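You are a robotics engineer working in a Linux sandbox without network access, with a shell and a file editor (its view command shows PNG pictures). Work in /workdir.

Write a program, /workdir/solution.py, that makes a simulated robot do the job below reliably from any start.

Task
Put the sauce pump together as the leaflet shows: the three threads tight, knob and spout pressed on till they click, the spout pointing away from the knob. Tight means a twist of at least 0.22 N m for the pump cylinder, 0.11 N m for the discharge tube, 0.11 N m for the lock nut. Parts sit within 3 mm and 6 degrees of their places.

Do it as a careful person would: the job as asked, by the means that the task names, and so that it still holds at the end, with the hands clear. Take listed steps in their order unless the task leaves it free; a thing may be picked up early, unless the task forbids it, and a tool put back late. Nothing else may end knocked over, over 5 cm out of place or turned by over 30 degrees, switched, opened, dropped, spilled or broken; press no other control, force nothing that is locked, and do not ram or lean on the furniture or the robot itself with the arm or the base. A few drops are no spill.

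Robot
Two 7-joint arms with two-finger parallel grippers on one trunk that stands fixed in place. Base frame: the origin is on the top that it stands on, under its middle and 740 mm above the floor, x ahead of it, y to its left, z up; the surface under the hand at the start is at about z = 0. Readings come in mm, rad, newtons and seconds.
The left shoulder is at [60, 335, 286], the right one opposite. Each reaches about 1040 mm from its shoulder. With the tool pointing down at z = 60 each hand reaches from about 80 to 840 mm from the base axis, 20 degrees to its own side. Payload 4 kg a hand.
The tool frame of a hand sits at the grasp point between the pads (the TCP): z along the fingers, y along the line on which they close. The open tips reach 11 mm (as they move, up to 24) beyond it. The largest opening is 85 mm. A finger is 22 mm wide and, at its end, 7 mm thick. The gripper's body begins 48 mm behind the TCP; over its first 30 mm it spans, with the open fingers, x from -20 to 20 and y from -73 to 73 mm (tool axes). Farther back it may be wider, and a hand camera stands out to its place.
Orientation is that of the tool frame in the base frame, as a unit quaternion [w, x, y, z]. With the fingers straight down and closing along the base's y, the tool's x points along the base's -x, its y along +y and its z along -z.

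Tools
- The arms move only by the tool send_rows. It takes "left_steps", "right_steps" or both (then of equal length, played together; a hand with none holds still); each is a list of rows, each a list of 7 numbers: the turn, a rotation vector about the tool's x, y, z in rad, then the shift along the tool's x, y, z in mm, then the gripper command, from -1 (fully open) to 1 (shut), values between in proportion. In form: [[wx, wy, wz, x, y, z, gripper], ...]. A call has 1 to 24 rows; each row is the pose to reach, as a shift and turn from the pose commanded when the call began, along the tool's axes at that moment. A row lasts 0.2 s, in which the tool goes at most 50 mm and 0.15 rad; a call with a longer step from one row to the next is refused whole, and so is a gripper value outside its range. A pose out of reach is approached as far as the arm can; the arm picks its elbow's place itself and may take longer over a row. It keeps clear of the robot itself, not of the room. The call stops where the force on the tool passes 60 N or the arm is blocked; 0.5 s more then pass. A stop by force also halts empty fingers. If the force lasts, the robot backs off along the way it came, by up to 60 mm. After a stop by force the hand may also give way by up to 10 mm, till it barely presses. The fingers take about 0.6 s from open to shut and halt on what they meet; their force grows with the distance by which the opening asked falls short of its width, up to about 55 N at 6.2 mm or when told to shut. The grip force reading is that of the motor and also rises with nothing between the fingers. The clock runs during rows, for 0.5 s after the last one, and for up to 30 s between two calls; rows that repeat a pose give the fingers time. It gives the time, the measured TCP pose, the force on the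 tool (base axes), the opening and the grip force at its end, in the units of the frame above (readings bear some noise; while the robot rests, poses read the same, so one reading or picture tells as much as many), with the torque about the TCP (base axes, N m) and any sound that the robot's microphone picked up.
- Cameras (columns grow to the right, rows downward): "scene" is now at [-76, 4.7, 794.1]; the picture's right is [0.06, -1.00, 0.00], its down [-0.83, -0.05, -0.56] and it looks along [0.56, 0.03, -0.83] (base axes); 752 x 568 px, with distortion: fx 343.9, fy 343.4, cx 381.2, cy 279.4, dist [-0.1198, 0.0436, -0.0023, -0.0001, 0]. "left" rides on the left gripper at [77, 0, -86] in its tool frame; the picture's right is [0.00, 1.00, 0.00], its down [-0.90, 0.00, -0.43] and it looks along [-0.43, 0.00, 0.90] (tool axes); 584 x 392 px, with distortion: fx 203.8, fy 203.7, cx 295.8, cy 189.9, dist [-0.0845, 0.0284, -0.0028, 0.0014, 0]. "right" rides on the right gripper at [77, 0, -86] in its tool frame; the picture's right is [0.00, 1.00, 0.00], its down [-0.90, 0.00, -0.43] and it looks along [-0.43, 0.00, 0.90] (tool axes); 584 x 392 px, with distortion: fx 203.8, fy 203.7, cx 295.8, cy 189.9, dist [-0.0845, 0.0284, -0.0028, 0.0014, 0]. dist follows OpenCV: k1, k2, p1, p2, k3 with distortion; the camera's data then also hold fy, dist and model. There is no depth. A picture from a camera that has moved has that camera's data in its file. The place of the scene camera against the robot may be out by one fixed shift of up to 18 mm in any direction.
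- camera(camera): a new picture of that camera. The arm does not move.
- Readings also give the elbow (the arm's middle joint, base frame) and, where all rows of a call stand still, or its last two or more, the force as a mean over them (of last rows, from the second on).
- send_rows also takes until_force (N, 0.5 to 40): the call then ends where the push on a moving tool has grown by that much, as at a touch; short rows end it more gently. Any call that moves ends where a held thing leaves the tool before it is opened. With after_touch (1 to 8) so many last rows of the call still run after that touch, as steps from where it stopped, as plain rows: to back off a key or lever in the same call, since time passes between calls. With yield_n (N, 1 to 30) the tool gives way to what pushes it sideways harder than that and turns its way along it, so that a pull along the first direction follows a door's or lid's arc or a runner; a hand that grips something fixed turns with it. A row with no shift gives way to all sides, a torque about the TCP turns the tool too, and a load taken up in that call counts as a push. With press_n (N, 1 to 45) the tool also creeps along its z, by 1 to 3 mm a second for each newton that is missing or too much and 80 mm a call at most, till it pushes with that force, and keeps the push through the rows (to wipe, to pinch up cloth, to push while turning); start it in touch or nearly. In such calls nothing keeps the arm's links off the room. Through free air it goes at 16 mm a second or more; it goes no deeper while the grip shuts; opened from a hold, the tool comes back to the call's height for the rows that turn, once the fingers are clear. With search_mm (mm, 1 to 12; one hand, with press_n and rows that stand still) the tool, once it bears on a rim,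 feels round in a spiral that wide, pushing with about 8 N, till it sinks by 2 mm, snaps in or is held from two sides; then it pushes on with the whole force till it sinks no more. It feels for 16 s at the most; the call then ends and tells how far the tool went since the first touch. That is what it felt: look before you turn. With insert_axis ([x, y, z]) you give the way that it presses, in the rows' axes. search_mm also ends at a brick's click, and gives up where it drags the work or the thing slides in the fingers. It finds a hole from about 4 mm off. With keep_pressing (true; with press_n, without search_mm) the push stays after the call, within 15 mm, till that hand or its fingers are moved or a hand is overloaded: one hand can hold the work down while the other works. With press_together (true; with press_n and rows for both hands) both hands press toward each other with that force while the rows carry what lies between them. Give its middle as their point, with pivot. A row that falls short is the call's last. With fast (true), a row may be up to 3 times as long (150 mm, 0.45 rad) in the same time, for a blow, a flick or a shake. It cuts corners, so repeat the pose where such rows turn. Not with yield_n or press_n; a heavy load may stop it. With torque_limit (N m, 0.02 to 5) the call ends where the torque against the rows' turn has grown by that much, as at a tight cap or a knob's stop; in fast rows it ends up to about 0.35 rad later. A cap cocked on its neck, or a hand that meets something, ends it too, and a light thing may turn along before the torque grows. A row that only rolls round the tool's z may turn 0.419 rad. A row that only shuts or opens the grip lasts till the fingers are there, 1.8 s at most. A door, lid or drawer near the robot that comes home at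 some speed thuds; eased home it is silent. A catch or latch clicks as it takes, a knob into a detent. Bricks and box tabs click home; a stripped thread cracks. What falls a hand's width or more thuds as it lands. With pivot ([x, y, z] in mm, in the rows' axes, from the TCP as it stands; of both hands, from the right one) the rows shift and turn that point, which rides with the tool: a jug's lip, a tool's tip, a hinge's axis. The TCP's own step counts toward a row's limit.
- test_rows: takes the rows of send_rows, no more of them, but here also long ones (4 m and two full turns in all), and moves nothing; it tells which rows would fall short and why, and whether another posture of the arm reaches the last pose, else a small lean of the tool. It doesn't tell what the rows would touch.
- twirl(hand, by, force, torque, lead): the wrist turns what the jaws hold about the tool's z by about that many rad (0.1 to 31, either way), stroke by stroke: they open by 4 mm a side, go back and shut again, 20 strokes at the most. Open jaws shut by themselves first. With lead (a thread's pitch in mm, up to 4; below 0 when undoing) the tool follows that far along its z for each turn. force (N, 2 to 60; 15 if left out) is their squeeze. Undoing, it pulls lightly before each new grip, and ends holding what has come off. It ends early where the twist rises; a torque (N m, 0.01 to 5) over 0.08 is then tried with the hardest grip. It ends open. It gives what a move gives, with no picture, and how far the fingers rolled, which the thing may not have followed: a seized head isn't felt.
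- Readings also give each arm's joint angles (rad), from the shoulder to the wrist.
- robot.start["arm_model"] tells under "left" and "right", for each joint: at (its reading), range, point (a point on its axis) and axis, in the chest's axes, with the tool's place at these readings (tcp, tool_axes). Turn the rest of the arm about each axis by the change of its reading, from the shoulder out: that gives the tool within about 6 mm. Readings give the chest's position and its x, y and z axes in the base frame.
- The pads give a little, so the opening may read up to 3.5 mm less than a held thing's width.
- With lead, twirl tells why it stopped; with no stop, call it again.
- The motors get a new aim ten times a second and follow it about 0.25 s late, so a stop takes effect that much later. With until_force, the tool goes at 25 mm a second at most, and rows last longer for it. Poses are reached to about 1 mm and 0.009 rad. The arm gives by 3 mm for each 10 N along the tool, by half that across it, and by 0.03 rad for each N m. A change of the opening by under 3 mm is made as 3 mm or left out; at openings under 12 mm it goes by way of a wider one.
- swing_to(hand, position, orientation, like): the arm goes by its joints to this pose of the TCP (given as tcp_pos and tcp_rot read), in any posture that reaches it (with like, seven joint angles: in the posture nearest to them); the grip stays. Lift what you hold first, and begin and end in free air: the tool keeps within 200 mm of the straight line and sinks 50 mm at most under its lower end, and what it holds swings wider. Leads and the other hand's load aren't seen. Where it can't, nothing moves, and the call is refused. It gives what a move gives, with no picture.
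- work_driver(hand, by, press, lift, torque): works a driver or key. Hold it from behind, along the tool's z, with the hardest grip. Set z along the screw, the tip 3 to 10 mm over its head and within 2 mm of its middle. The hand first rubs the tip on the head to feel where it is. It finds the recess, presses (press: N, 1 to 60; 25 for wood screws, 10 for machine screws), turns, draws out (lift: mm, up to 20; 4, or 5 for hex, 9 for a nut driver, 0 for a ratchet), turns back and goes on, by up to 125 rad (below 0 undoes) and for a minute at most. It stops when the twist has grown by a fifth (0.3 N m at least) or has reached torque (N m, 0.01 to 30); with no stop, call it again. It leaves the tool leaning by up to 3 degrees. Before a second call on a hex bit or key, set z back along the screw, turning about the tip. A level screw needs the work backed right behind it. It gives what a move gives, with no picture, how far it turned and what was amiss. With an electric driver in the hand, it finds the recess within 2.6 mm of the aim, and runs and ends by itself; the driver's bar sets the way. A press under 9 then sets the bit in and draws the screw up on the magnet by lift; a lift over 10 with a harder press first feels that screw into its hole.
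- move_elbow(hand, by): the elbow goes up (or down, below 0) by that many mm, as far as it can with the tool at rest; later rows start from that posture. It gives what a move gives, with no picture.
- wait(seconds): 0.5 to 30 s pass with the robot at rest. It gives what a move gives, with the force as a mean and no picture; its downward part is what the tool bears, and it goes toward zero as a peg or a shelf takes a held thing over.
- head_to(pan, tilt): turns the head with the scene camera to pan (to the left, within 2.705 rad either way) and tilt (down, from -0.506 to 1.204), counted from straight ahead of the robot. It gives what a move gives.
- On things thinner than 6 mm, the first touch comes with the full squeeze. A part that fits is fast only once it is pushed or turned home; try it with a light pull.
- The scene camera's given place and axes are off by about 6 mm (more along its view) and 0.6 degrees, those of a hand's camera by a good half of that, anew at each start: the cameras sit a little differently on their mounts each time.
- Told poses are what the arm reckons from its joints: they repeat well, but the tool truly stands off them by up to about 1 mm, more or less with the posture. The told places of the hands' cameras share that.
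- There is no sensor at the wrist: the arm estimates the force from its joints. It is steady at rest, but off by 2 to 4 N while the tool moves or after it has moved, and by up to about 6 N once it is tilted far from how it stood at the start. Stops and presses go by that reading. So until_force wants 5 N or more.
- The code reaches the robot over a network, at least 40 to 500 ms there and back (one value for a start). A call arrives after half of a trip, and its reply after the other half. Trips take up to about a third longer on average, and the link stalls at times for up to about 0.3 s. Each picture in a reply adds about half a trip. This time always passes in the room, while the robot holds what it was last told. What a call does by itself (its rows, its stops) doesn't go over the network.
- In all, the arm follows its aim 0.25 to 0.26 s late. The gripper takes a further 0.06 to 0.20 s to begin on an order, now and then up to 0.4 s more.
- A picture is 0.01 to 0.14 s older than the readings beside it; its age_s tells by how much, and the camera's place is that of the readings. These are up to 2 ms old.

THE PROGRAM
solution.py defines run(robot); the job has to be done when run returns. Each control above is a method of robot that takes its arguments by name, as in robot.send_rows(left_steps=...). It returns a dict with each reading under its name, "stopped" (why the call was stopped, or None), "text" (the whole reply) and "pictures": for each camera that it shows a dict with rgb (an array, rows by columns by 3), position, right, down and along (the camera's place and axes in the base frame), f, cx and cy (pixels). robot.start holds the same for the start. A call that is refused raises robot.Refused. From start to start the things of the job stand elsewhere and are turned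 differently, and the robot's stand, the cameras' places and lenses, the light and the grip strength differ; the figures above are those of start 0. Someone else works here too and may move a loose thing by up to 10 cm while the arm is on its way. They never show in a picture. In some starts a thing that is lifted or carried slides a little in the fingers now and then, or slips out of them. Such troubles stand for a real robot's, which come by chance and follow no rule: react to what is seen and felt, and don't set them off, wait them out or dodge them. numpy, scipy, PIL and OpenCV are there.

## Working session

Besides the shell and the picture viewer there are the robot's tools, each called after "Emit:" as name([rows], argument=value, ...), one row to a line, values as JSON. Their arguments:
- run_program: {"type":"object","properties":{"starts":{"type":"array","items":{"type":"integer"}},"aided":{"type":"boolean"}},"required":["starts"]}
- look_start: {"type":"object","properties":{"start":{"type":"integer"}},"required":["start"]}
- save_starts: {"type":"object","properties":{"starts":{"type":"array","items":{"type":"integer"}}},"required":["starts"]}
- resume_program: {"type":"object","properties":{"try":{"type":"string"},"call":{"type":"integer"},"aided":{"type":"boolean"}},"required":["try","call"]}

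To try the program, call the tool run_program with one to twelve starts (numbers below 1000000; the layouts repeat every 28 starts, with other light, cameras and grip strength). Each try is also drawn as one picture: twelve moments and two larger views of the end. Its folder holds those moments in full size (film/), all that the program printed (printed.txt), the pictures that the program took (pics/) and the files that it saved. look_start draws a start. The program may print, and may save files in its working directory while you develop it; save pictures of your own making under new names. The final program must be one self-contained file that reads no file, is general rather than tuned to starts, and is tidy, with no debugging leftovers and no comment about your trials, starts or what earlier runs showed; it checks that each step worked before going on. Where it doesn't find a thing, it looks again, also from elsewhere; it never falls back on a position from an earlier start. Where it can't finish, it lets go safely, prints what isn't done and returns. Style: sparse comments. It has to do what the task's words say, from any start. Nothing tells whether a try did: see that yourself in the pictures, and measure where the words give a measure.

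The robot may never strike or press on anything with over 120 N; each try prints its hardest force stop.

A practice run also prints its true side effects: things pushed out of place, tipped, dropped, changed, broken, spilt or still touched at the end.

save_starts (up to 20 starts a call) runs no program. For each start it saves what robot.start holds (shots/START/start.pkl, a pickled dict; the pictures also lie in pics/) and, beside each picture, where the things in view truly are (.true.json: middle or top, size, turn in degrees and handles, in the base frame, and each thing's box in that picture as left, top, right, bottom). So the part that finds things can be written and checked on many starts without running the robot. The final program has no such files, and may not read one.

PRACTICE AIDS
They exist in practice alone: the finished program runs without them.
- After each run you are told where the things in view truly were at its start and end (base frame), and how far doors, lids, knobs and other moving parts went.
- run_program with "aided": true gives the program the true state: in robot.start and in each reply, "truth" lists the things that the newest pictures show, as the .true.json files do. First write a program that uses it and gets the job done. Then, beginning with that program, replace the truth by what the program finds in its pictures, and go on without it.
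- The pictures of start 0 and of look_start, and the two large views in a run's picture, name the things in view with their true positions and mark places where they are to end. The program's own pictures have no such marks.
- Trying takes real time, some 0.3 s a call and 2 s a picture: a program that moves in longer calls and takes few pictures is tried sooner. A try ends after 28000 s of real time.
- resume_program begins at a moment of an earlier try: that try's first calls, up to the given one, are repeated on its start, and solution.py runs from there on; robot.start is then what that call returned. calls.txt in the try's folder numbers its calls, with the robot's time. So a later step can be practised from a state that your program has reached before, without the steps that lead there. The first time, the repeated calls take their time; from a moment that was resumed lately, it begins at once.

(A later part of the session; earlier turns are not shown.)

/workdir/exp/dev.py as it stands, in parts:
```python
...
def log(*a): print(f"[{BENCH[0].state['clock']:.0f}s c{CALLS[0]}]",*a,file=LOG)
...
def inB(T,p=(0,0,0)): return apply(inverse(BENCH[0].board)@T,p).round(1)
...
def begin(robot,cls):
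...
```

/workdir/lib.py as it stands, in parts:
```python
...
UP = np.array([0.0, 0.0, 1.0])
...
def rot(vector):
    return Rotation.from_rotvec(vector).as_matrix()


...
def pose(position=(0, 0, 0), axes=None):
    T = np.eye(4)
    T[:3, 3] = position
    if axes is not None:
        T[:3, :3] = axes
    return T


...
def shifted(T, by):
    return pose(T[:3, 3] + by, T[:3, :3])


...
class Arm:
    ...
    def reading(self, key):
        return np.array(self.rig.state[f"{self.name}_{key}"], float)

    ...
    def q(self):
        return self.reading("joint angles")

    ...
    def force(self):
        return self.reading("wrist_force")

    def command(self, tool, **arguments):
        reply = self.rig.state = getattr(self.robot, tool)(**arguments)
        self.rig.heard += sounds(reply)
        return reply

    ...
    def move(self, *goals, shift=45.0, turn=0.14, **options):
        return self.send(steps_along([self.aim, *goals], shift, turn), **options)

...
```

```bash
cd /workdir && cat src/i_bench.py src/j_handling.py
```

```text
TABLE = Solid(pose((500, 0, -50)), (2000, 2000, 50))
POSTS = [Solid(pose((60, y, 150)), (60, 190)) for y in (-335, 335)] + [Solid(pose((-60, 0, 400)), (70, 50, 450))]
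TOOL_DOWN = axes_from(-UP, -EX)
PARKING = {"left": pose((300, 450, 350), TOOL_DOWN), "right": pose((420, -520, 380), TOOL_DOWN)}
SURVEY = {"right": [(-330, 60, 305, 0.0), (-340, -80, 305, -0.8), (-200, -100, 305, -1.6), (-130, 70, 305, -0.8)],
          "left": [(60, 40, 400, 3.1), (230, 70, 305, 3.1), (230, -120, 305, 2.3), (30, -150, 305, 1.6),
                   (40, 70, 305, 1.6), (-130, 0, 305, 2.3)]}
ALIKE = 0.55


class Bench:
    """The robot, and what it knows of the things before it."""

    def __init__(self, robot):
        self.robot, self.state, self.heard = robot, robot.start, []
        self.arms = {name: Arm(self, name) for name in HANDS}
        self.parts = {part.name: part for part in kit()}
        self.board, self.fixtures, self.mistaken, self.failures, self.moved = None, [], [], {}, {}

    def surfaces(self):
        return [TABLE, BOARD.solids[0].moved(self.board)]

    def things(self, *without):
        return self.fixtures + [solid for part in self.parts.values() if part.T is not None and part not in without
                                for solid in part.solids()]

    def solids(self, *without):
        return self.surfaces() + self.things(*without)

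    def loose(self):
        held = [arm.part for arm in self.arms.values()]
        return [part for part in self.parts.values() if not part.mounted and part not in held]

    def make_way(self, arm, solids=None):
        """Parks the other arm."""
        for other in self.arms.values():
            if other is not arm and gap(other.T, PARKING[other.name])[0] > 30:
                other.travel(PARKING[other.name], solids or self.solids())

    def unknown_room(self):
        """Where things may be, as long as they haven't been seen."""
        return [TABLE, *POSTS, Solid(self.board @ pose((0, -40, 90)), (420, 200, 85)),
                Solid(self.board @ pose((0, 330, 135)), (380, 115, 135))]

    def view_from_above(self, arm, place, roll, solids):
        """A picture from a place over the board, or from as near to it as the arm gets."""
        eye, down = apply(self.board, place), rot(UP * roll) @ -self.board[:3, 1]
        inward = unit((arm.kin.points[1] - eye) * (1, 1, 0))
        poses = np.array([arm.camera_pose(eye + back * inward, eye + back * inward - UP + 0.2 * d, d)
                          for back in range(0, 181, 30) for d in (rot(UP * turn) @ down for turn in (0, 0.8, -0.8))])
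        costs = arm.effort(poses, solids) + 0.2 * np.arange(len(poses))
        costs[clearance(carried(arm.body(), poses), solids) < 8] = np.inf
        for k in [k for k in np.argsort(costs) if np.isfinite(costs[k])][:3]:
            try:
                arm.travel(poses[k], solids)
                return [arm.picture()]
            except Trouble:
                continue
        return []

    def survey(self, solids, aside=0.0):
        views = []
        for name, places in SURVEY.items():
            arm = self.arms[name]
            self.make_way(arm, solids)
            arm.grip(FULLY_OPEN)
            for u, v, z, roll in places:
                views += self.view_from_above(arm, (u + aside, v + aside, z), roll, solids)
        return views

    def scene(self):
        return View(self.robot.camera(camera="scene")["pictures"]["scene"])

    def get_bearings(self):
        """Finds the board, the leaflet and the parts, and learns how the cameras sit on the hands."""
        for arm in self.arms.values():
            arm.move(shifted(arm.T, UP * max(1.0, 360 - arm.T[2, 3])))
        for arm in self.arms.values():
            arm.travel(PARKING[arm.name], [Solid(pose((500, 0, 0)), (2000, 2000, 280))])
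        overview = self.scene()
        self.board = find_board(overview)
        for tilt in (1.15, 0.8):
            if self.board is None:
                self.robot.head_to(pan=0.0, tilt=tilt)
                overview = self.scene()
                self.board = find_board(overview)
        if self.board is None:
            raise Trouble("the board is not to be seen")
        views = self.survey(self.unknown_room())
        homed = [part for part in self.parts.values() if part.home]
        scenery = sum((part.shape.moved(pose(part.home)) for part in homed), BOARD + BODY)
        turned = self.board @ pose((*2 * BOARD_MIDDLE, 0), rot(UP * np.pi))
        self.board, _ = max((fit(scenery, T, views, freedom((16, 16, 0), (0, 0, 0.02))) for T in (self.board, turned)),
                            key=lambda f: f[1])
        self.board, support = adjust(scenery, self.board, views, 8.0)
        if support < 0.3:
            raise Trouble("the board does not look as it should")
        leaflet, support = find_leaflet(overview, self.board, views)
        stand = LEAFLET.solids + [Solid(pose((0, 40, 80)), (170, 55, 80))]
        self.fixtures = POSTS + [s.moved(self.board) for s in BODY.solids] + [
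            Solid(self.board @ pose((u, v, top / 2)), (radius, top / 2)) for u, v, radius, top in PEGS] + (
            [s.moved(leaflet, 0.5) for s in stand] if support > 0.2 else self.unknown_room()[-1:])
        for part in homed:
            T, likeness = settle_on(part, self.board @ pose(part.home), views, POSTS, 1.0)
            part.T = T if likeness > ALIKE else None
        self.search(views, (-540, -290), (480, 250))
        for arm in reversed(self.arms.values()):
            self.make_way(arm)
            views += self.study(arm, self.over_body(arm), self.board[:3, 3] + 30 * UP)
        self.board, _ = adjust(scenery, self.board, views, 3.0, self.things(*homed)[len(self.fixtures):])

    def over_body(self, arm):
        poses = np.array([self.board @ pose(UP * z, rot(UP * turn) @ TOOL_DOWN)
                          for z in (100, 150, 220) for turn in np.arange(0, 6.2, np.pi / 4)])
        costs = arm.effort(poses, self.solids()) + poses[:, 2, 3] / 50
        costs[clearance(carried(arm.body(), poses), self.solids()) < 15] = np.inf
        return poses[np.argmin(costs)]

    def search(self, views, low, high):
        """Looks for all missing parts within a rectangle on the board's axes."""
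        missing = [part for part in self.loose() if part.T is None]
        known = self.things()
        maps = Search(views, self.board, known, low, high)
        finds = [(*settle_on(part, T, views, known, 3.5), part) for part in missing for T in maps.proposals(part, 4)]
        for T, likeness, part in sorted(finds, key=lambda f: -f[1]):
            centre = apply(T, part.middle)
            if part.T is not None or likeness < 0.4 or any(p is part and norm(c - centre) < 8 for p, c in self.mistaken):
                continue
            if likeness < 0.9:
                T, likeness = polish(part, (T, likeness), views, known, 8)
            if likeness > ALIKE and not self.occupied(part, T):
                part.T = T

    def occupied(self, part, T):
        points = apply(T, thinned(skin([Solid(s.T, 0.5 * s.half) for s in part.shape.solids]), 60))
        inside = [solid.distance(points) < 1 for solid in self.things(part)]
        return np.any(inside, axis=0).mean() > 0.15

    def search_around(self, views, point, reach=150):
        middle = apply(inverse(self.board), point)[:2]
        self.search(views, middle - reach, middle + reach)

    def locate(self, part, near=None):
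        """Makes sure that the part's place is known, looking again and from elsewhere if need be."""
        if part.T is None and near is not None:
            arm = min(self.arms.values(), key=lambda a: norm(a.kin.points[1] - near))
            self.make_way(arm)
            arm.grip(FULLY_OPEN)
            u, v, _ = apply(inverse(self.board), near)
            views = [view for du, dv in ((-70, 0), (70, 0), (0, -70))
                     for view in self.view_from_above(arm, (u + du, min(v, 90) + dv, 310), SURVEY[arm.name][1][3], self.solids())]
            self.search_around(views, near, 240)
        for aside in (0.0, -50.0):
            if part.T is None:
                views = self.survey(self.solids(), aside)
                self.recheck(views)
                self.search(views, (-620, -330), (560, 330))
                self.mistaken = []
        if part.T is None:
            raise Trouble(f"the {part.name} is not to be found")

    def recheck(self, views, *without):
        """Forgets the places of loose parts that are plainly no longer there. Gives those places."""
        gone = []
        for part in self.loose():
            if part.T is not None and part not in without:
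                others, points = self.things(part), apply(part.T, part.core)
                clear = [v for v in views if norm(v.eye - part.centre) < 380 and v.sees(points, others, 25).mean() > 0.8]
                if clear and settle_on(part, part.T, clear, others, 2.0)[1] < 0.4:
                    gone.append(part.centre)
                    part.T = None
        return gone

    def study(self, arm, T, point, onward=(), aside=0.0):
        """Two pictures of a point: one with the tool turned about it, and one from near T."""
        solids, views = self.solids(), []
        for turns, beyond in (((1.57, -1.57, 1.1, -1.1, 0.6, -0.6), ()), ((0.0,), onward)):
            choices = [(turn, lift, share) for turn in turns for lift in (0, 25, 60, 110) for share in (1, 0)]
            poses = np.array([motion(np.r_[0, 0, lift, 0, 0, turn], point) @ T @ pose(-EX * aside * share)
                              for turn, lift, share in choices])
            costs = arm.effort(poses, solids) + [1.2 * abs(abs(turn) - 1.57) + lift / 50 - share for turn, lift, share in choices]
            room = clearance(carried(arm.body(), poses), solids)
            costs += np.where(room > min(8.0, room.max() - 1), 0, np.inf)
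            eyes = (poses @ arm.mount)[:, :3, 3]
            costs += [3 * any(s.hides(point[None], eye, 0)[0] and s.distance(point) > 1 for s in solids) for eye in eyes]
            for k in [k for k in np.argsort(costs) if np.isfinite(costs[k])][:2]:
                try:
                    arm.travel(poses[k], solids, beyond)
                except Trouble:
                    continue
                views.append(arm.picture())
                break
        return views
SLACK = 12.0
SPINS = np.arange(16) * np.pi / 8


class Handler(Bench):
    """Picks parts up, turns them the right way up and puts them down."""

    def chances(self, arm, part, T, ways):
        """For the part at T, per way of holding it: the cost and the part's pose, spun about its axis if it is round."""
        up = T[2, :3]
        spins = np.array([T @ pose(axes=rot(UP * (a + np.arctan2(up[1], up[0])))) for a in SPINS] if part.round else [T])
        tools = spins[None] @ np.array([way[0] for way in ways])[:, None]
        costs = np.where((tools[..., 2, 2] < 0.03) & (np.abs(tools[..., 2, 1]) < 0.75), 0.0, np.inf)
        costs += 1.5 * np.abs(tools[..., 2, 1]) + 0.8 * (1 + tools[..., 2, 2]) ** 2
        things, own, widths = self.things(part), part.solids(T), np.array([way[1] for way in ways])
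        for width in set(widths):
            shut, wide = hand_spheres(width), hand_spheres(min(FULLY_OPEN, width + SLACK))
            for spheres, back, solids, least in ((shut, 0, self.surfaces(), 1.0), (shut, 0, own, -0.6), (shut, 0, things, 1.0),
                                                 (wide, 0, self.surfaces(), 1.0), (wide, 0, things, 1.0),
                                                 (wide, 25, things + own, 2.0), (wide, 50, things + own, 3.0)):
                live = np.isfinite(costs) & (widths == width)[:, None]
                room = clearance(carried(spheres, tools[live] @ pose((0, 0, -back))), solids, 8.0)
                costs[live] += np.where(room < least, np.inf, 0.25 * (8 - room) * (solids is things))
        live = np.isfinite(costs)
        costs[live] += arm.effort(tools[live], self.solids(part))
        return costs.min(axis=1), spins[costs.argmin(axis=1)]

    def plan(self, part, ways, places):
        """The cheapest arm, way, pose of the part now and pose at one of the (pose, cost) places; None if there is none."""
        best = (np.inf, None)
        for arm in self.arms.values():
            first, starts = self.chances(arm, part, part.T, ways)
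            first += [way[2] + 2.0 * self.failures.get((part.name, arm.name, way[0].tobytes()), 0) for way in ways]
            first += 0.5 * (gap(arm.T, PARKING[arm.name])[0] < 30)
            for T, extra in places:
                usable = np.flatnonzero(first + extra < best[0])
                if len(usable):
                    second, ends = self.chances(arm, part, T, [ways[k] for k in usable])
                    total = first[usable] + second + extra
                    k = total.argmin()
                    if total[k] < best[0]:
                        best = (total[k], (arm, ways[usable[k]], starts[usable[k]], ends[k]))
        return best

    def free_spots(self, part, count=3):
        """Places on the board with the most room round them."""
        grid = np.array([(u, v, BOARD_TOP) for u in range(-240, 241, 12) for v in range(-150, 61, 12)], float)
        points = apply(self.board, grid)
        room = np.full(len(grid), 75.0)
        for solid in self.things(part):
            tall = max(solid.T[2, 3] + solid.half[-1] - 40, 0)
            room = np.minimum(room, solid.distance(points + 3 * UP) - min(0.25 * tall, 30))
        worth, spots = room - 0.04 * np.abs(grid[:, 0] - 40) + 0.05 * grid[:, 1], []
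        for _ in range(count):
            k = worth.argmax()
            spots.append((points[k], (75 - room[k]) / 30))
            worth[np.linalg.norm(points - points[k], axis=1) < 70] = -np.inf
        return spots

    def put_down_places(self, part, rests, turns):
        places = [(resting(part, rot(UP * turn) @ rest, spot), cost)
                  for spot, cost in self.free_spots(part) for rest in rests for turn in turns]
        room = clearance(carried(np.pad(part.skin, ((0, 0), (0, 1))), np.array([T for T, _ in places])), self.things(part))
        return [place for place, space in zip(places, room) if space > 6]

    def next_move(self, part, seat):
        """How to take the part: to its seat if that can be done well, else to a spot where it rests better."""
        direct = self.plan(part, part.grasps(True), [(seat, 0.0)])
        if direct[0] < 7.0:
            return direct[1], True
        ways = part.grasps(False)
        if part.round:
            stages = [(part.rests()[:1], [0.0]), ([r for r in part.rests() if abs(r[2, 2]) < 0.4][:1], SPINS[::2])]
        else:
            stages = [(part.rests()[:2], SPINS[::2])]
        for rests, turns in [stage for stage in stages if stage[0]]:
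            places = self.put_down_places(part, rests, turns)
            if not part.round or abs(rests[0][2, 2]) < 0.9:
                places = [(T, cost + self.cost_after(part, T, seat)) for T, cost in places]
            cost, plan = self.plan(part, ways, places)
            if plan and (direct[1] is None or (cost < direct[0] + 4 and not self.moved.get(part.name))):
                return plan, False
        if direct[1] is None:
            raise Trouble(f"no hand can take the {part.name}")
        return direct[1], True

    def cost_after(self, part, T, seat):
        """What the next move would cost with the part put down at T."""
        before, part.T = part.T, T
        if part.round:
            cost = self.plan(part, part.grasps(False), self.put_down_places(part, part.rests()[:1], [0.0])[:1])[0]
        else:
            cost = self.plan(part, part.grasps(True), [(seat, 0.0)])[0]
        part.T = before
        return cost

    def examine(self, part, views):
        """Measures a loose part in close views. Tells whether all is still much as it was thought to be."""
        before, others = part.T, self.things(part)
        found = settle_on(part, before, views, others, 3.0)
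        if part.size < 25 and not isinstance(part, Ball) and not part.home or found[1] < 0.7:
            turns = np.arctan2(before[1, 2], before[0, 2]) + SPINS[::4] if part.round else []
            level = apply(before, part.skin)[:, 2].min()
            rivals = [resting(part, rot(UP * turn) @ rest, np.r_[part.centre[:2], level])
                      for rest in part.rests() for turn in (turns if abs(rest[2, 2]) < 0.99 else turns[:1])]
            for T, likeness in (settle_on(part, T, views, others, 3.0) for T in rivals):
                found = (T, likeness) if likeness > found[1] + 0.06 else found
        if found[1] < 0.8 and not isinstance(part, Ball):
            found = polish(part, found, views, others, 12)
        gone, centre = self.recheck(views, part), part.centre
        part.T = settle_on(part, found[0], views, others, 1.0)[0] if found[1] > ALIKE else None
        if part.T is None:
            self.mistaken.append((part, centre))
            gone.append(centre)
        for point in gone[-1:]:
            self.search_around(views, point)
        self.locate(part, centre)
        far, turned = gap(before @ pose(part.middle), part.T @ pose(part.middle))
        return not gone and far < 5 and turned < 0.15

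    def take(self, arm, part, way):
        """Grips the part and lifts it. Tells whether it did, or found things changed first."""
        grip, width, _ = way
        self.make_way(arm)
        arm.grip(FULLY_OPEN if width > 40 else 70.0)
        tool = part.T @ grip
        views = self.study(arm, tool @ pose((0, 0, -50)), part.centre, [tool, shifted(tool, 30 * UP)])
        if not views:
            raise Trouble(f"the {arm.name} hand can't get at the {part.name}")
        if not self.examine(part, views):
            return False
        tool = part.T @ grip
        sunk = 1.2 - clearance(carried(hand_spheres(width), tool[None]), self.surfaces())[0]
        tool = shifted(tool, UP * max(0.0, sunk))
        arm.opening = min(FULLY_OPEN, width + SLACK)
        arm.travel(tool @ pose((0, 0, -45)), self.solids(), [tool, shifted(tool, 30 * UP)])
        if arm.move(tool, shift=8.0, until_force=12.0):
            arm.move(tool @ pose((0, 0, -50)))
            raise Trouble(f"the fingers met something at the {part.name}")
        arm.settle(tool, 0.6, 2)
        arm.grip(max(0.0, width - part.squeeze))
        held = inverse(arm.T) @ part.T
        held[1, 3] -= apply(held, inverse(grip)[:3, 3] + inverse(grip)[:3, 2] * (finger_reach(width) - 5))[1]
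        arm.part, arm.held, arm.gripped, place, part.T = part, held, arm.width, part.centre, None
        if not -5.0 < arm.width - width < 2.5 or (width > part.squeeze + 1 and arm.width < width - part.squeeze - 0.5):
            self.let_go(arm, place)
            raise Trouble(f"the fingers missed the {part.name}")
        arm.move(shifted(arm.aim, 30 * UP), shift=8.0)
        self.check_grip(arm)
        return True

    def check_grip(self, arm):
        if arm.width < arm.gripped - 1.5:
            raise Trouble(f"the {arm.part.name} slipped from the fingers")

    def let_go(self, arm, place=None):
        """Opens the hand and draws it back."""
        part = arm.part
        part.T, arm.part = arm.T @ arm.held, None
        arm.grip(min(FULLY_OPEN, arm.gripped + SLACK + 2))
        arm.move(arm.aim @ pose((0, 0, -50)), shift=15.0)

    def measure_held(self, arm, views):
        """Finds how the part sits between the fingers."""
        part, views = arm.part, [view.in_hand() for view in views]
        pivot = apply(inverse(arm.held), (0, 0, finger_reach(arm.width) - 7))
        free = freedom((1.2, 0.8, 0.6), (0, 0, 0) if isinstance(part, Ball) else (0.01, 0.025, 0.01))
        arm.held, support = fit(part.shape, arm.held, views, free, pivot=pivot, layer=part.layer)
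        return support

    def tool_for(self, arm, T):
        """The tool's pose that brings the held part to T; a round part may be spun about its axis."""
        return T @ inverse(arm.held)

    def put_down(self, arm, T):
        part, tool = arm.part, self.tool_for(arm, T)
        arm.travel(shifted(tool, 30 * UP), self.solids(), [tool, tool @ pose((0, 0, -50))])
        self.check_grip(arm)
        self.measure_held(arm, [arm.picture()])
        tool = self.tool_for(arm, T)
        arm.move(shifted(tool, 6 * UP), shift=10.0)
        arm.move(arm.aimed_at(shifted(tool, -0.3 * UP)), shift=1.6, until_force=8.0)
        self.let_go(arm)
        part.T = T
        self.moved[part.name] = True

    def fetch(self, part, seat):
        """Gets the part into a hand that can mount it. Gives the arm, and the seat's pose spun to suit that hand."""
        for _ in range(8):
            self.locate(part)
            (arm, way, part.T, end), final = self.next_move(part, seat)
            key = (part.name, arm.name, way[0].tobytes())
            self.failures[key] = self.failures.get(key, 0) + 1
            taken = self.take(arm, part, way)
            self.failures[key] -= 1
            if taken and final:
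                return arm, end
            if taken:
                self.put_down(arm, end)
        raise Trouble(f"the {part.name} could not be brought into the hand")
```

```bash
cd /workdir && cat exp/dev.py exp/x1.py off.py th.py dv.py build.py; ls runs; ls runs/014_start8
```

```text
import pickle,time,os,glob,json,traceback,functools,sys
np.set_printoptions(suppress=True,precision=2,linewidth=200)
LOG=open('log.txt','a',buffering=1)
CALLS=[0]; THUMBS=[]; BENCH=[None]
def log(*a): print(f"[{BENCH[0].state['clock']:.0f}s c{CALLS[0]}]",*a,file=LOG)
class Spy:
    def __init__(s,r): s.r=r; s.start=r.start; s.Refused=r.Refused
    def __getattr__(s,n):
        f=getattr(s.r,n)
        def g(**k):
            CALLS[0]+=1
            try: r=f(**k)
            except s.Refused as e: log('REFUSED',n,e); raise
            if n!='camera':
                extra=[l for l in r['text'].splitlines() if not re.match(r'(clock|left_|right_|chest|head|left joints|right joints)',l) and l.strip()]
                if extra or n not in('send_rows','move_elbow'): log('  >',n,{a:b for a,b in k.items() if 'steps' not in a and a not in('position','orientation','like')},' | '.join(extra)[:400])
            return r
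        return g
def thumb(view,items,c,text,half=45,solids=()):
    x,y=np.clip(np.int32(view.project(np.array(c,float))),0,[583,391]); x0,y0=x-half,y-half; sc=240/(2*half)
    im=cv2.copyMakeBorder(view.rgb[...,::-1],300,300,300,300,0)[y0+300:y0+300+2*half,x0+300:x0+300+2*half]
    im=cv2.resize(im,(240,240),interpolation=cv2.INTER_CUBIC)
    for k,(shape,T) in enumerate(items):
        p,_,_=shape.edges(apply(inverse(T),view.eye)); p=apply(T,p)
        for uv in view.project(p[view.sees(p,solids)]) if len(p) else ():
            cv2.circle(im,tuple(np.int32(((uv-(x0,y0)+.5)*sc-.5)*8)),7,((0,255,0),(255,0,255),(255,255,0))[k%3],-1,cv2.LINE_AA,3)
    text=f'{len(THUMBS)} {text}'
    cv2.putText(im,text,(2,13),0,.45,(0,0,0),3); cv2.putText(im,text,(2,13),0,.45,(255,255,255),1)
    os.makedirs('th',exist_ok=True); cv2.imwrite(f'th/{len(THUMBS):03d}.jpg',im); THUMBS.append(text); return len(THUMBS)-1
def half_for(view,part,T): return int(np.clip(1.15*part.size*204/norm(view.eye-apply(T,part.middle))+12,35,150))
def inB(T,p=(0,0,0)): return apply(inverse(BENCH[0].board)@T,p).round(1)
def tilt(T): return round(float(np.degrees(np.arccos(np.clip(T[2,2],-1,1)))),1)
def after(cls,name):
    def deco(h):
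        f=getattr(cls,name)
        @functools.wraps(f)
        def g(s,*a,**k):
            t=time.process_time()
            try: r=f(s,*a,**k)
            except Trouble as e: log('  !',name,e); raise
            h(s,r,time.process_time()-t,*a,**k); return r
        setattr(cls,name,g)
    return deco
@after(Bench,'search')
def _(s,r,t,views,*a): log(f'search {t:.1f}s',len(views),'views; missing',[p.name for p in s.loose() if p.T is None])
@after(Bench,'get_bearings')
def _(s,r,t):
    log(f'bearings {t:.1f}s',s.board[:3,3],[(a.correction[:3,3]) for a in s.arms.values()])
    log('  ',' | '.join(f'{p.name} {inB(p.T,p.middle).round().astype(int)} t{tilt(p.T):.0f}' for p in s.parts.values() if p.T is not None))
@after(Bench,'recheck')
def _(s,r,t,*a):
    if r: log('GONE',[apply(inverse(s.board),c).round() for c in r],[p.name for p in s.loose() if p.T is None])
@after(Handler,'next_move')
def _(s,r,t,part,seat):
    (arm,way,T,end),final=r; G=T@way[0]; E=end@way[0]
    log(f'plan {part.name} {t:.1f}s',arm.name,'final' if final else f'to {inB(end)} t{tilt(end)}','w',way[1],'pitch',round(180-tilt(way[0])),'tool tilt',round(180-tilt(G)),'->',round(180-tilt(E)),'from',inB(T,part.middle),'t',tilt(T))
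@after(Handler,'examine')
def _(s,r,t,part,views):
    k=[thumb(v,[(part.shape,part.T)],part.centre,part.name,half_for(v,part,part.T)) for v in views]
    log(f'examine {part.name} {t:.1f}s',r,inB(part.T,part.middle),'t',tilt(part.T),'like %.2f'%settle_on(part,part.T,views,s.things(part),1.)[1],'th',k)
@after(Handler,'take')
def _(s,r,t,arm,part,way):
    if r: log('taken',part.name,'width %.1f/%.1f now %.1f'%(arm.gripped,way[1],arm.width),'grip',s.state[arm.name+'_gripper_force'])
_mh=Handler.measure_held
def mh(s,arm,views):
    h=arm.held; r=_mh(s,arm,views); p=arm.part; v=views[-1].in_hand()
    k=thumb(v,[(p.shape,arm.held)],apply(arm.held,p.middle),'held '+p.name,half_for(v,p,arm.held))
    log('held',p.name,'%.2f'%r,'d',apply(arm.held,p.middle)-apply(h,p.middle),np.degrees(rotvec(arm.held[:3,:3]@h[:3,:3].T)).round(1),'end',arm.held[:3,3],'th',k); return r
Handler.measure_held=mh
import types
_m=sys.modules['solmod']=types.ModuleType('solmod')
for _c in (Arm,Part,Ball,Plate,Spout,Solid,Shape,Kinematics,View): _c.__module__='solmod'; setattr(_m,_c.__name__,_c)
def save(s,tag):
    d={k:v for k,v in s.__dict__.items() if k!='robot'}; r=s.robot; d['state']={k:v for k,v in s.state.items() if k!='pictures'}
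    for a in s.arms.values(): a.robot=a.rig=None
    pickle.dump((d,CALLS[0],s.state['clock']),open(f'ck_{CALLS[0]}.pkl','wb'))
    for a in s.arms.values(): a.robot,a.rig=r,s
    log('=== checkpoint',tag)
VIEWS=[]
_pic=Arm.picture
def pic(arm):
    v=_pic(arm); os.makedirs('vw',exist_ok=True); d={k:x for k,x in v.__dict__.items() if k not in('arm','rgb')}; d['png']=cv2.imencode('.png',v.rgb)[1]; d['hand']=arm.name
    pickle.dump(d,open(f'vw/{CALLS[0]}.pkl','wb')); return v
Arm.picture=pic
def begin(robot,cls):
    r=Spy(robot)
    if 'arm_model' in robot.start and robot.start['clock']==0:
        s=BENCH[0]=cls(r); return s,True
    st=os.getcwd().split('start')[-1]; C=[]
    for f in sorted(glob.glob(f'/workdir/runs/*_start{st}/ck_*.pkl'))[::-1]:
        try: d,c,clock=pickle.load(open(f,'rb'))
        except Exception: continue
        if abs(clock-robot.start['clock'])<.06: break
    else: raise SystemExit('no checkpoint')
    s=BENCH[0]=cls.__new__(cls); s.__dict__.update(d); s.robot=r; s.state=robot.start; CALLS[0]=c
    for a in s.arms.values(): a.robot,a.rig=r,s
    for p in kit():
        q=s.parts[p.name]; q.__dict__.update({k:v for k,v in p.__dict__.items() if k not in('T','mounted')})
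    return s,False
def run(robot):
    s,fresh=begin(robot,Handler)
    try:
        if fresh: s.get_bearings(); save(s,'bearings')
        for name,u,z,mouth in (('white ball',-24,35.5,38),('blue ball',38,35,36),('seal',-24,26.5,38),('cylinder',-24,38,38)):
            p=s.parts[name]; seat=s.board@pose((u,0,z))
            arm,seat=s.fetch(p,seat)
            tool=s.tool_for(arm,seat)
            top=seat[:3,3]+UP*(mouth-z)
            V=s.study(arm,shifted(tool,UP*(mouth-z+15)),top,[tool],np.hypot(*p.skin[:,:2].T).max()+10)
            s.check_grip(arm); s.measure_held(arm,V)
            B,sup=fit(BODY,s.board,V,freedom((1,1,.5),(0,0,.003)),p.solids(V[-1].tool@arm.held))
            log('body',round(sup,2),inB(B),[thumb(v,[(BODY,B)],top,'body',70) for v in V])
            seat=shifted(seat,apply(B,(u,0,0))-apply(s.board,(u,0,0))); tool=s.tool_for(arm,seat)
            above=shifted(tool,UP*(mouth-z+4))
            arm.travel(above,s.solids(),[tool]); arm.settle(above); log('settled',arm.T[:3,3]-above[:3,3])
            if name=='cylinder': save(s,'cyl'); break
            st=arm.move(arm.aimed_at(tool),shift=2.5,until_force=8.); log('down',st,arm.T[:3,3]-tool[:3,3],arm.force)
            s.let_go(arm); p.mounted=True; p.T=s.board@pose((u,0,24))
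            v=arm.picture(); thumb(v,[(p.shape,p.T)],top,'done',50)
    except Exception: log(traceback.format_exc()); print(traceback.format_exc()[-400:])
"""offline access to checkpoints and saved views"""
import lib,sys,pickle,glob
from dv import *
sys.modules['solmod']=lib
np.set_printoptions(suppress=True,precision=2,linewidth=200)
def ck(run,c,cls=None):
    d,_,_=pickle.load(open(glob.glob(f'runs/*{run}/ck_{c}.pkl')[-1],'rb')); cls=cls or getattr(lib,'Assembler',Handler)
    s=cls.__new__(cls); s.__dict__.update(d)
    for a in s.arms.values(): a.rig=s
    for p in kit(): s.parts[p.name].__dict__.update({k:v for k,v in p.__dict__.items() if k not in('T','mounted')})
    return s
def vw(s,run,c):
    d=pickle.load(open(glob.glob(f'runs/*{run}/vw/{c}.pkl')[-1],'rb')); v=View.__new__(View); v.__dict__.update(d); v.rgb=cv2.imdecode(d['png'],1); v.arm=s.arms[d['hand']]; return v
import sys,glob,cv2
from dv import sheet
ims=[]
for a in sys.argv[1:]:
    d,*r=a.split(':'); F=sorted(glob.glob(glob.glob(f'runs/*{d}')[-1]+'/th/*.jpg'))
    if r:
        K=[]
        for x in r[0].split(','):
            lo,_,hi=x.partition('-'); K+=list(range(int(lo),int(hi or lo)+1))
        F=[F[k] for k in K if k<len(F)]
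    ims+=[cv2.imread(f) for f in F]
sheet(ims,min(6,len(ims)),'v/a.png')
from lib import *
import pickle
def proj(p,P):
    d=np.asarray(P,float)-p['position']; x=d@p['right']; y=d@p['down']; z=np.maximum(d@p['along'],1e-3)
    x=x/z;y=y/z;k1,k2,p1,p2,k3=p['dist'];r=x*x+y*y;s=1+r*(k1+k2*r)
    return np.stack([p['f']*(x*s+2*p1*x*y+p2*(r+2*x*x))+p['cx'],p['fy']*(y*s+p1*(r+2*y*y)+2*p2*x*y)+p['cy']],-1)
def rect(p,o,a,b,ar,br,sc,grid=20):
    A,B=np.meshgrid(np.arange(ar[0],ar[1],1/sc),np.arange(br[0],br[1],1/sc))
    uv=proj(p,o+A[...,None]*a+B[...,None]*b).astype(np.float32)
    im=cv2.remap(p['rgb'][...,::-1].copy(),uv[...,0],uv[...,1],cv2.INTER_CUBIC)
    if grid:
        ov=im.copy()
        for t in range(-1000,1000,grid):
            if ar[0]<t<ar[1]:
                x=int((t-ar[0])*sc); cv2.line(ov,(x,0),(x,9999),(0,255,0),1); cv2.putText(im,str(t),(x-8,12),0,.35,(0,255,255)); cv2.putText(ov,str(t),(x-8,12),0,.35,(0,255,255))
            if br[0]<t<br[1]:
                y=int((t-br[0])*sc); cv2.line(ov,(0,y),(9999,y),(0,255,0),1); cv2.putText(im,str(t),(0,y+4),0,.35,(0,255,255)); cv2.putText(ov,str(t),(0,y+4),0,.35,(0,255,255))
        im=cv2.addWeighted(im,.75,ov,.25,0)
    return im
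def sheet(ims,n,path):
    h=max(i.shape[0] for i in ims); w=max(i.shape[1] for i in ims)
    ims=[cv2.copyMakeBorder(i,0,h-i.shape[0],0,w-i.shape[1],0) for i in ims]
    while len(ims)%n: ims.append(ims[0]*0)
    cv2.imwrite(path,np.vstack([np.hstack(ims[j:j+n]) for j in range(0,len(ims),n)]))
class FakeArm:
    def __init__(s,name,mount): s.name=name; s.mount=mount; s.correction=np.eye(4); s.width=85
def load(path):
    D=pickle.load(open(path,'rb')); A={h:FakeArm(h,D['mount'][h]) for h in HANDS}; V=[]
    for s in D['shots']:
        A[s['hand']].width=s['width']; v=View(s['p'],A[s['hand']]); v.tag=s.get('tag','survey'); V.append(v)
    return D,A,V
def overlay(view,items,c=None,half=(60,45),sc=4,solids=(),text=''):
    if c is None: x0,y0=0,0; im=view.rgb[...,::-1]
    else:
        x,y=np.clip(np.int32(view.project(np.array(c,float))),0,[583,391]); x0,y0=x-half[0],y-half[1]
        im=cv2.copyMakeBorder(view.rgb[...,::-1],300,300,300,300,0)[y0+300:y0+300+2*half[1],x0+300:x0+300+2*half[0]]
    im=cv2.resize(im,None,fx=sc,fy=sc,interpolation=cv2.INTER_CUBIC)
    for k,(shape,T) in enumerate(items):
        p,_,_=shape.edges(apply(inverse(T),view.eye)); p=apply(T,p)
        if not len(p): continue
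        for uv in view.project(p[view.sees(p,solids)]):
            cv2.circle(im,tuple(np.int32(((uv-(x0,y0)+.5)*sc-.5)*8)),9,((0,255,0),(255,0,255),(255,255,0))[k%3],-1,cv2.LINE_AA,3)
    cv2.putText(im,text,(2,13),0,.45,(255,255,255),1)
    return im
def plane(view,T,ar,br,sc,grid=10):
    P=view.place; p=dict(position=P[:3,3],right=P[:3,0],down=P[:3,1],along=P[:3,2],f=view.focal[0],fy=view.focal[1],cx=view.centre[0],cy=view.centre[1],dist=view.dist,rgb=view.rgb)
    return rect(p,T[:3,3],T[:3,0],T[:3,1],ar,br,sc,grid)
import sys,glob
parts=[open(f).read().rstrip('\n') for f in sorted(glob.glob('/workdir/src/*.py'))]
args=sys.argv[1:]
open('/workdir/lib.py','w').write('\n\n\n'.join(parts)+'\n')
parts+=[open(f).read().rstrip('\n') for f in args]
open('/workdir/solution.py','w').write('\n\n\n'.join(parts)+'\n')
003_start0
004_start0
006_start0
007_start0
008_start0
009_start0
010_start10
010_start13
010_start9
011_start0
011_start1
011_start10
011_start14
011_start16
011_start20
011_start24
011_start27
011_start4
011_start5
011_start8
011_start9
012_start0
012_start8
013_start0
014_start0
014_start8
calls.txt
ck_163.pkl
ck_48.pkl
film
film.png
log.txt
pics
printed.txt
solution.py
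th
vw
```

```bash
cd /workdir && cat runs/014_start8/log.txt | tail -50; tail -5 runs/014_start8/calls.txt | cut -c1-300; ls v; ls runs/014_start8/film; cat shots/0/*.true.json | head -c 3000; ls shots/0 shots/0/*
```

```text
[87s c34] search 9.4s 10 views; missing []
[142s c48] bearings 14.7s [484.8   -9.55   0.14] [array([-0.97, -2.29,  0.7 ]), array([ 3.63, -8.03,  1.64])]
[142s c48]    white ball [96 43 22] t0 | blue ball [-178 -101   19] t0 | seal [-130 -105   23] t0 | cylinder [-232 -176   34] t89 | discharge tube [-86  82  23] t83 | plunger [-270   93   96] t0 | bridge plate [ 206 -135   24] t1 | lock nut [188 -47  18] t1 | guide bush [ -75 -148   20] t1 | first collar [-258  -55   22] t0 | second collar [-258 -120   22] t0 | spring [97 83 38] t1 | washer [  60 -105   24] t0 | knob [353 -55  16] t179 | spout [-31 -65  22] t102
[142s c48] === checkpoint bearings
[142s c48] plan white ball 1.0s left final w 16.0 pitch 0 tool tilt 0 -> 0 from [96.1 42.8 22.2] t 0.0
[154s c53] examine white ball 0.1s True [95.7 42.5 22.4] t 0.0 like 1.20 th [0, 1]
[165s c59] taken white ball width 16.0/16.0 now 16.0 grip 19.8
[172s c63] held white ball 0.58 d [-1.48  0.59 -0.12] [0. 0. 0.] end [-1.32  0.59 29.71] th 2
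[172s c63] body 0.47 [-0.   0.4 -0.2] [3, 4]
[178s c67] settled [-0.12 -0.76 -0.17]
[179s c68] down None [0.68 0.44 0.63] [ 0.8 -0.6  1.2]
[183s c71] plan blue ball 1.2s right final w 13.0 pitch 0 tool tilt 0 -> 0 from [-177.9 -100.6   18.8] t 0.0
[204s c78] examine blue ball 0.3s True [-177.7  -99.5   19. ] t 0.0 like 0.90 th [6, 7]
[215s c83] taken blue ball width 12.9/13.0 now 12.9 grip 17.2
[222s c87] held blue ball 0.59 d [-0.8   0.58  0.23] [0. 0. 0.] end [-0.92  0.65 29.62] th 8
[222s c87] body 0.48 [-0.   1.  -0.6] [9, 10]
[228s c91] settled [ 0.1  -0.15 -0.07]
[229s c92] down None [ 0.3  -0.25 -0.17] [ 0.2 -0.2  3.9]
[232s c95] plan seal 1.5s right final w 45.0 pitch 0 tool tilt 0 -> 0 from [-130.  -105.3   22.6] t 0.5
[244s c100] examine seal 0.2s True [-129.7 -104.4   22.1] t 0.8 like 1.15 th [12, 13]
[256s c106] taken seal width 44.0/45.0 now 44.0 grip 0.1
[264s c110] held seal 0.55 d [-0.55  0.52  0.26] [ 0.  -0.9  0. ] end [-0.49  0.51 23.13] th 14
[264s c110] body 0.49 [ 0.1  1.4 -1. ] [15, 16]
[269s c114] settled [-0.19  0.31 -0.41]
[271s c115] down None [ 0.11 -0.19  0.59] [-1.6 -0.9  2.8]
[274s c118] plan cylinder 0.6s left to [-132.  -30.   12.] t0.0 w 40.6 pitch 45 tool tilt 44 -> 45 from [-232.5 -175.6   33.5] t 89.4
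[302s c127] examine cylinder 0.6s False [-232.5 -175.5   34.2] t 90.1 like 0.81 th [18, 19]
[302s c127] plan cylinder 0.7s left to [-132.  -30.   12.] t0.0 w 40.6 pitch 45 tool tilt 45 -> 45 from [-232.5 -175.5   34.2] t 90.1
[322s c133] examine cylinder 0.2s True [-232.4 -175.7   32.7] t 89.8 like 0.94 th [20, 21]
[332s c138] taken cylinder width 40.9/40.6 now 40.9 grip 41.2
[338s c140] held cylinder 0.62 d [-1.89  0.68 -0.34] [-0.4 -0.1  0.4] end [45.78  0.93 60.16] th 22
[345s c144] plan cylinder 0.2s left final w 40.6 pitch 0 tool tilt 0 -> 0 from [-132.   -30.    54.3] t 0.0
[354s c149] examine cylinder 0.8s True [-132.5  -30.8   55.5] t 0.8 like 0.56 th [23, 24]
[365s c155] taken cylinder width 40.3/40.6 now 40.3 grip 37.8
[374s c159] held cylinder 0.62 d [-1.16  0.72 -0.34] [-0.6 -0.  -0. ] end [-1.05  1.09 79.6 ] th 25
[374s c159] body 0.52 [-0.8 -0.8 -0.6] [26, 27]
[379s c163] settled [-0.59  1.   -0.39]
[379s c163] === checkpoint cyl
159 374.0 s camera
160 375.5 s send_rows
161 376.6 s send_rows
162 377.8 s send_rows
163 379.0 s send_rows
 nut.pkl
 nut.png
a.png
b.png
bush.pkl
bush.png
c.png
cal0.pkl
cal1.pkl
cal10.pkl
cal14.pkl
cal16.pkl
cal27.pkl
cal5.pkl
cal8.pkl
cal9.pkl
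knob.pkl
knob.png
l005.png
l007.png
l009.png
l014.png
m0.png
m1.png
m2.png
nder.pkl
nder.png
nger.pkl
nger.png
o1.txt
o2.txt
pout.pkl
pout.png
s0.png
s1.png
s10.png
s14.png
s5.png
s9.png
scen.pkl
tube.pkl
tube.png
00_0s.png
01_26s.png
02_39s.png
03_62s.png
04_81s.png
05_120s.png
06_142s.png
07_178s.png
08_211s.png
09_264s.png
10_317s.png
11_379s.png
shots/0/start.pkl

shots/0:
pics
start.pkl

shots/0/pics:
000_left.json
000_left.png
000_left.true.json
000_right.json
000_right.png
000_right.true.json
000_scene.json
000_scene.png
000_scene.true.jsoncat: 'shots/0/*.true.json': No such file or directory
```

View /workdir/runs/014_start8/film.png

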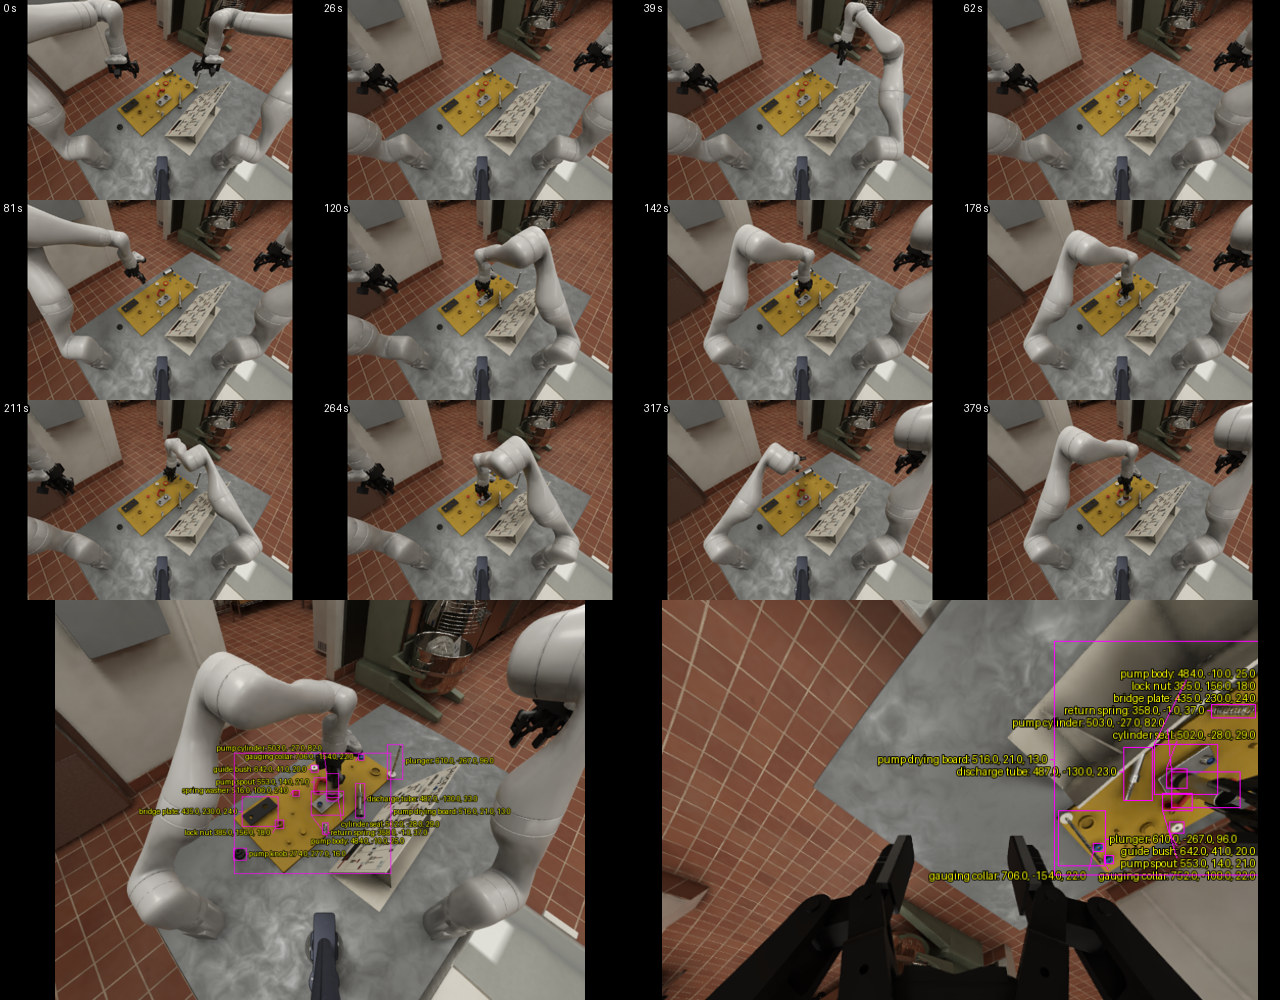

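```bash
cd /workdir && cat shots/0/pics/000_scene.true.json | head -c 1500; cat > exp/x2.py <<'EOF'
def truth(s,r,*names):
    T=r.get('truth') or []
    return [t for t in T if any(n in t.get('name','') for n in names)]
def st(s,arm,tag=''):
    log(tag,'tcp',inB(arm.T),'F',arm.force,'M',arm.reading('torque').round(3).tolist(),'w',arm.width,'q7',arm.q[6],'g',s.state[arm.name+'_gripper_force'])
def run(robot):
    s,fresh=begin(robot,Handler)
    try:
        arm=s.arms['left']; p=arm.part
        st(s,arm,'start')
        for k in range(6):
            r=arm.move(shifted(arm.aim,-1.5*UP)); st(s,arm,f'down {k}')
            if arm.force[2]>7: break
        r=s.robot.camera(camera='left'); log(truth(s,r,'cylinder')); log(r['text'])
        log('bottom',inB(arm.T@arm.held))
        for k in range(8):
            arm.move(arm.aim@pose(axes=rot(UP*0.3))); st(s,arm,f'turn {k}')
        r=s.robot.camera(camera='left'); log(truth(s,r,'cylinder'))
        for k in range(4):
            r=arm.command('twirl',hand='left',by=6.0,lead=2.0,torque=0.3); arm.aim=arm.T; log(r['text']); st(s,arm,f'twirl {k}')
            r2=s.robot.camera(camera='left'); log(truth(s,r2,'cylinder'))
            if r['stopped']: break
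    except Exception: log(traceback.format_exc()); print(traceback.format_exc()[-400:])
EOF
python3 build.py exp/dev.py exp/x2.py
```

```text
{"time_s": 0.0, "things": [{"name": "large valve ball", "centre": [496.0, 169.0, 20.0], "size": [16.0, 16.0, 16.0], "yaw": 116.0, "tilt": 0, "foot_top_z": [12.0, 28.0], "box": [329, 254, 335, 260]}, {"name": "small valve ball", "centre": [296.0, -35.0, 7.0], "size": [13.0, 13.0, 13.0], "yaw": -10.0, "tilt": 115, "foot_top_z": [-4.0, 17.0]}, {"name": "cylinder seal", "centre": [651.0, -28.0, 23.0], "size": [45.0, 45.0, 5.0], "yaw": 135.0, "tilt": 0, "foot_top_z": [20.0, 25.0], "box": [396, 212, 411, 224]}, {"name": "plunger", "centre": [651.0, -170.0, 96.0], "size": [32.0, 32.0, 169.0], "yaw": -152.0, "tilt": 0, "foot_top_z": [12.0, 181.0], "box": [445, 184, 460, 225]}, {"name": "bridge plate", "centre": [435.0, 230.0, 24.0], "size": [120.0, 56.0, 5.0], "yaw": 135.0, "tilt": 0, "foot_top_z": [21.0, 26.0], "box": [282, 255, 330, 293]}, {"name": "guide bush", "centre": [648.0, 74.0, 20.0], "size": [28.0, 27.0, 15.0], "yaw": 135.0, "tilt": 0, "foot_top_z": [12.0, 27.0], "box": [365, 213, 375, 222]}, {"name": "gauging collar", "centre": [752.0, -108.0, 22.0], "size": [23.0, 22.0, 10.0], "yaw": 135.0, "tilt": 0, "foot_top_z": [17.0, 27.0], "box": [426, 192, 433, 199]}, {"name": "gauging collar", "centre": [706.0, -154.0, 22.0], "size": [23.0, 22.0, 10.0], "yaw": 135.0, "tilt": 0, "foot_top_z": [17.0, 27.0], "box": [441, 203, 449, 210]}, {"name": "return spring", "centre": [538.0, -167.0, 37.0], "size": [18.0, 18.0, 50.0], "yaw": 110.0, "tilt": 0, "foot_top_z": [12.0, 62.0], "box": 
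```

Emit:
resume_program(try="014_start8", call=163, aided=true)

```text
start 8: the program ran to its end; ended at 508 s after 21 calls; force stops 0; side effects: none; picture: runs/015_start8/film.png
truly, at the start (base frame, mm): large valve ball middle [386.0, 27.0, 20.0], turned 72.0 degrees; cylinder seal middle [651.0, -28.0, 23.0], turned 135.0 degrees; plunger middle [610.0, -267.0, 96.0], turned 67.0 degrees; bridge plate middle [435.0, 230.0, 24.0], turned 135.0 degrees; guide bush middle [642.0, 41.0, 20.0], turned -141.0 degrees; gauging collar middle [752.0, -108.0, 22.0], turned 135.0 degrees; gauging collar middle [706.0, -154.0, 22.0], turned 135.0 degrees; return spring middle [358.0, -1.0, 37.0], turned 37.0 degrees; spring washer middle [516.0, 106.0, 24.0], turned 135.0 degrees; pump cylinder middle [772.0, -51.0, 33.0], turned -140.0 degrees; discharge tube middle [487.0, -130.0, 23.0], turned -84.0 degrees; lock nut middle [385.0, 156.0, 18.0], turned -30.0 degrees; pump knob middle [274.0, 277.0, 16.0], turned -16.0 degrees; pump spout middle [553.0, 14.0, 21.0], turned 164.0 degrees; sauce pump leaflet middle [318.0, -220.0, 133.0], turned 140.0 degrees; pump body middle [484.0, -10.0, 25.0], turned 135.0 degrees
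truly, at the end (base frame, mm): cylinder seal middle [507.0, -25.0, 28.0], turned 65.0 degrees; plunger middle [610.0, -267.0, 96.0], turned 67.0 degrees; bridge plate middle [435.0, 230.0, 24.0], turned 135.0 degrees; guide bush middle [642.0, 41.0, 20.0], turned -141.0 degrees; gauging collar middle [752.0, -108.0, 22.0], turned 135.0 degrees; gauging collar middle [706.0, -154.0, 22.0], turned 135.0 degrees; return spring middle [358.0, -1.0, 37.0], turned 37.0 degrees; spring washer middle [516.0, 106.0, 24.0], turned 135.0 degrees; pump cylinder middle [507.0, -24.0, 73.0], turned 103.0 degrees; discharge tube middle [487.0, -130.0, 23.0], turned -84.0 degrees; lock nut middle [385.0, 156.0, 18.0], turned -30.0 degrees; pump knob middle [274.0, 277.0, 16.0], turned -16.0 degrees; pump spout middle [566.0, 21.0, 21.0], turned 123.0 degrees; pump body middle [510.0, 0.0, 25.0], turned 82.0 degrees; pump drying board middle [516.0, 21.0, 13.0], turned 135.0 degrees; sauce pump leaflet middle [318.0, -220.0, 133.0], turned 140.0 degrees
```

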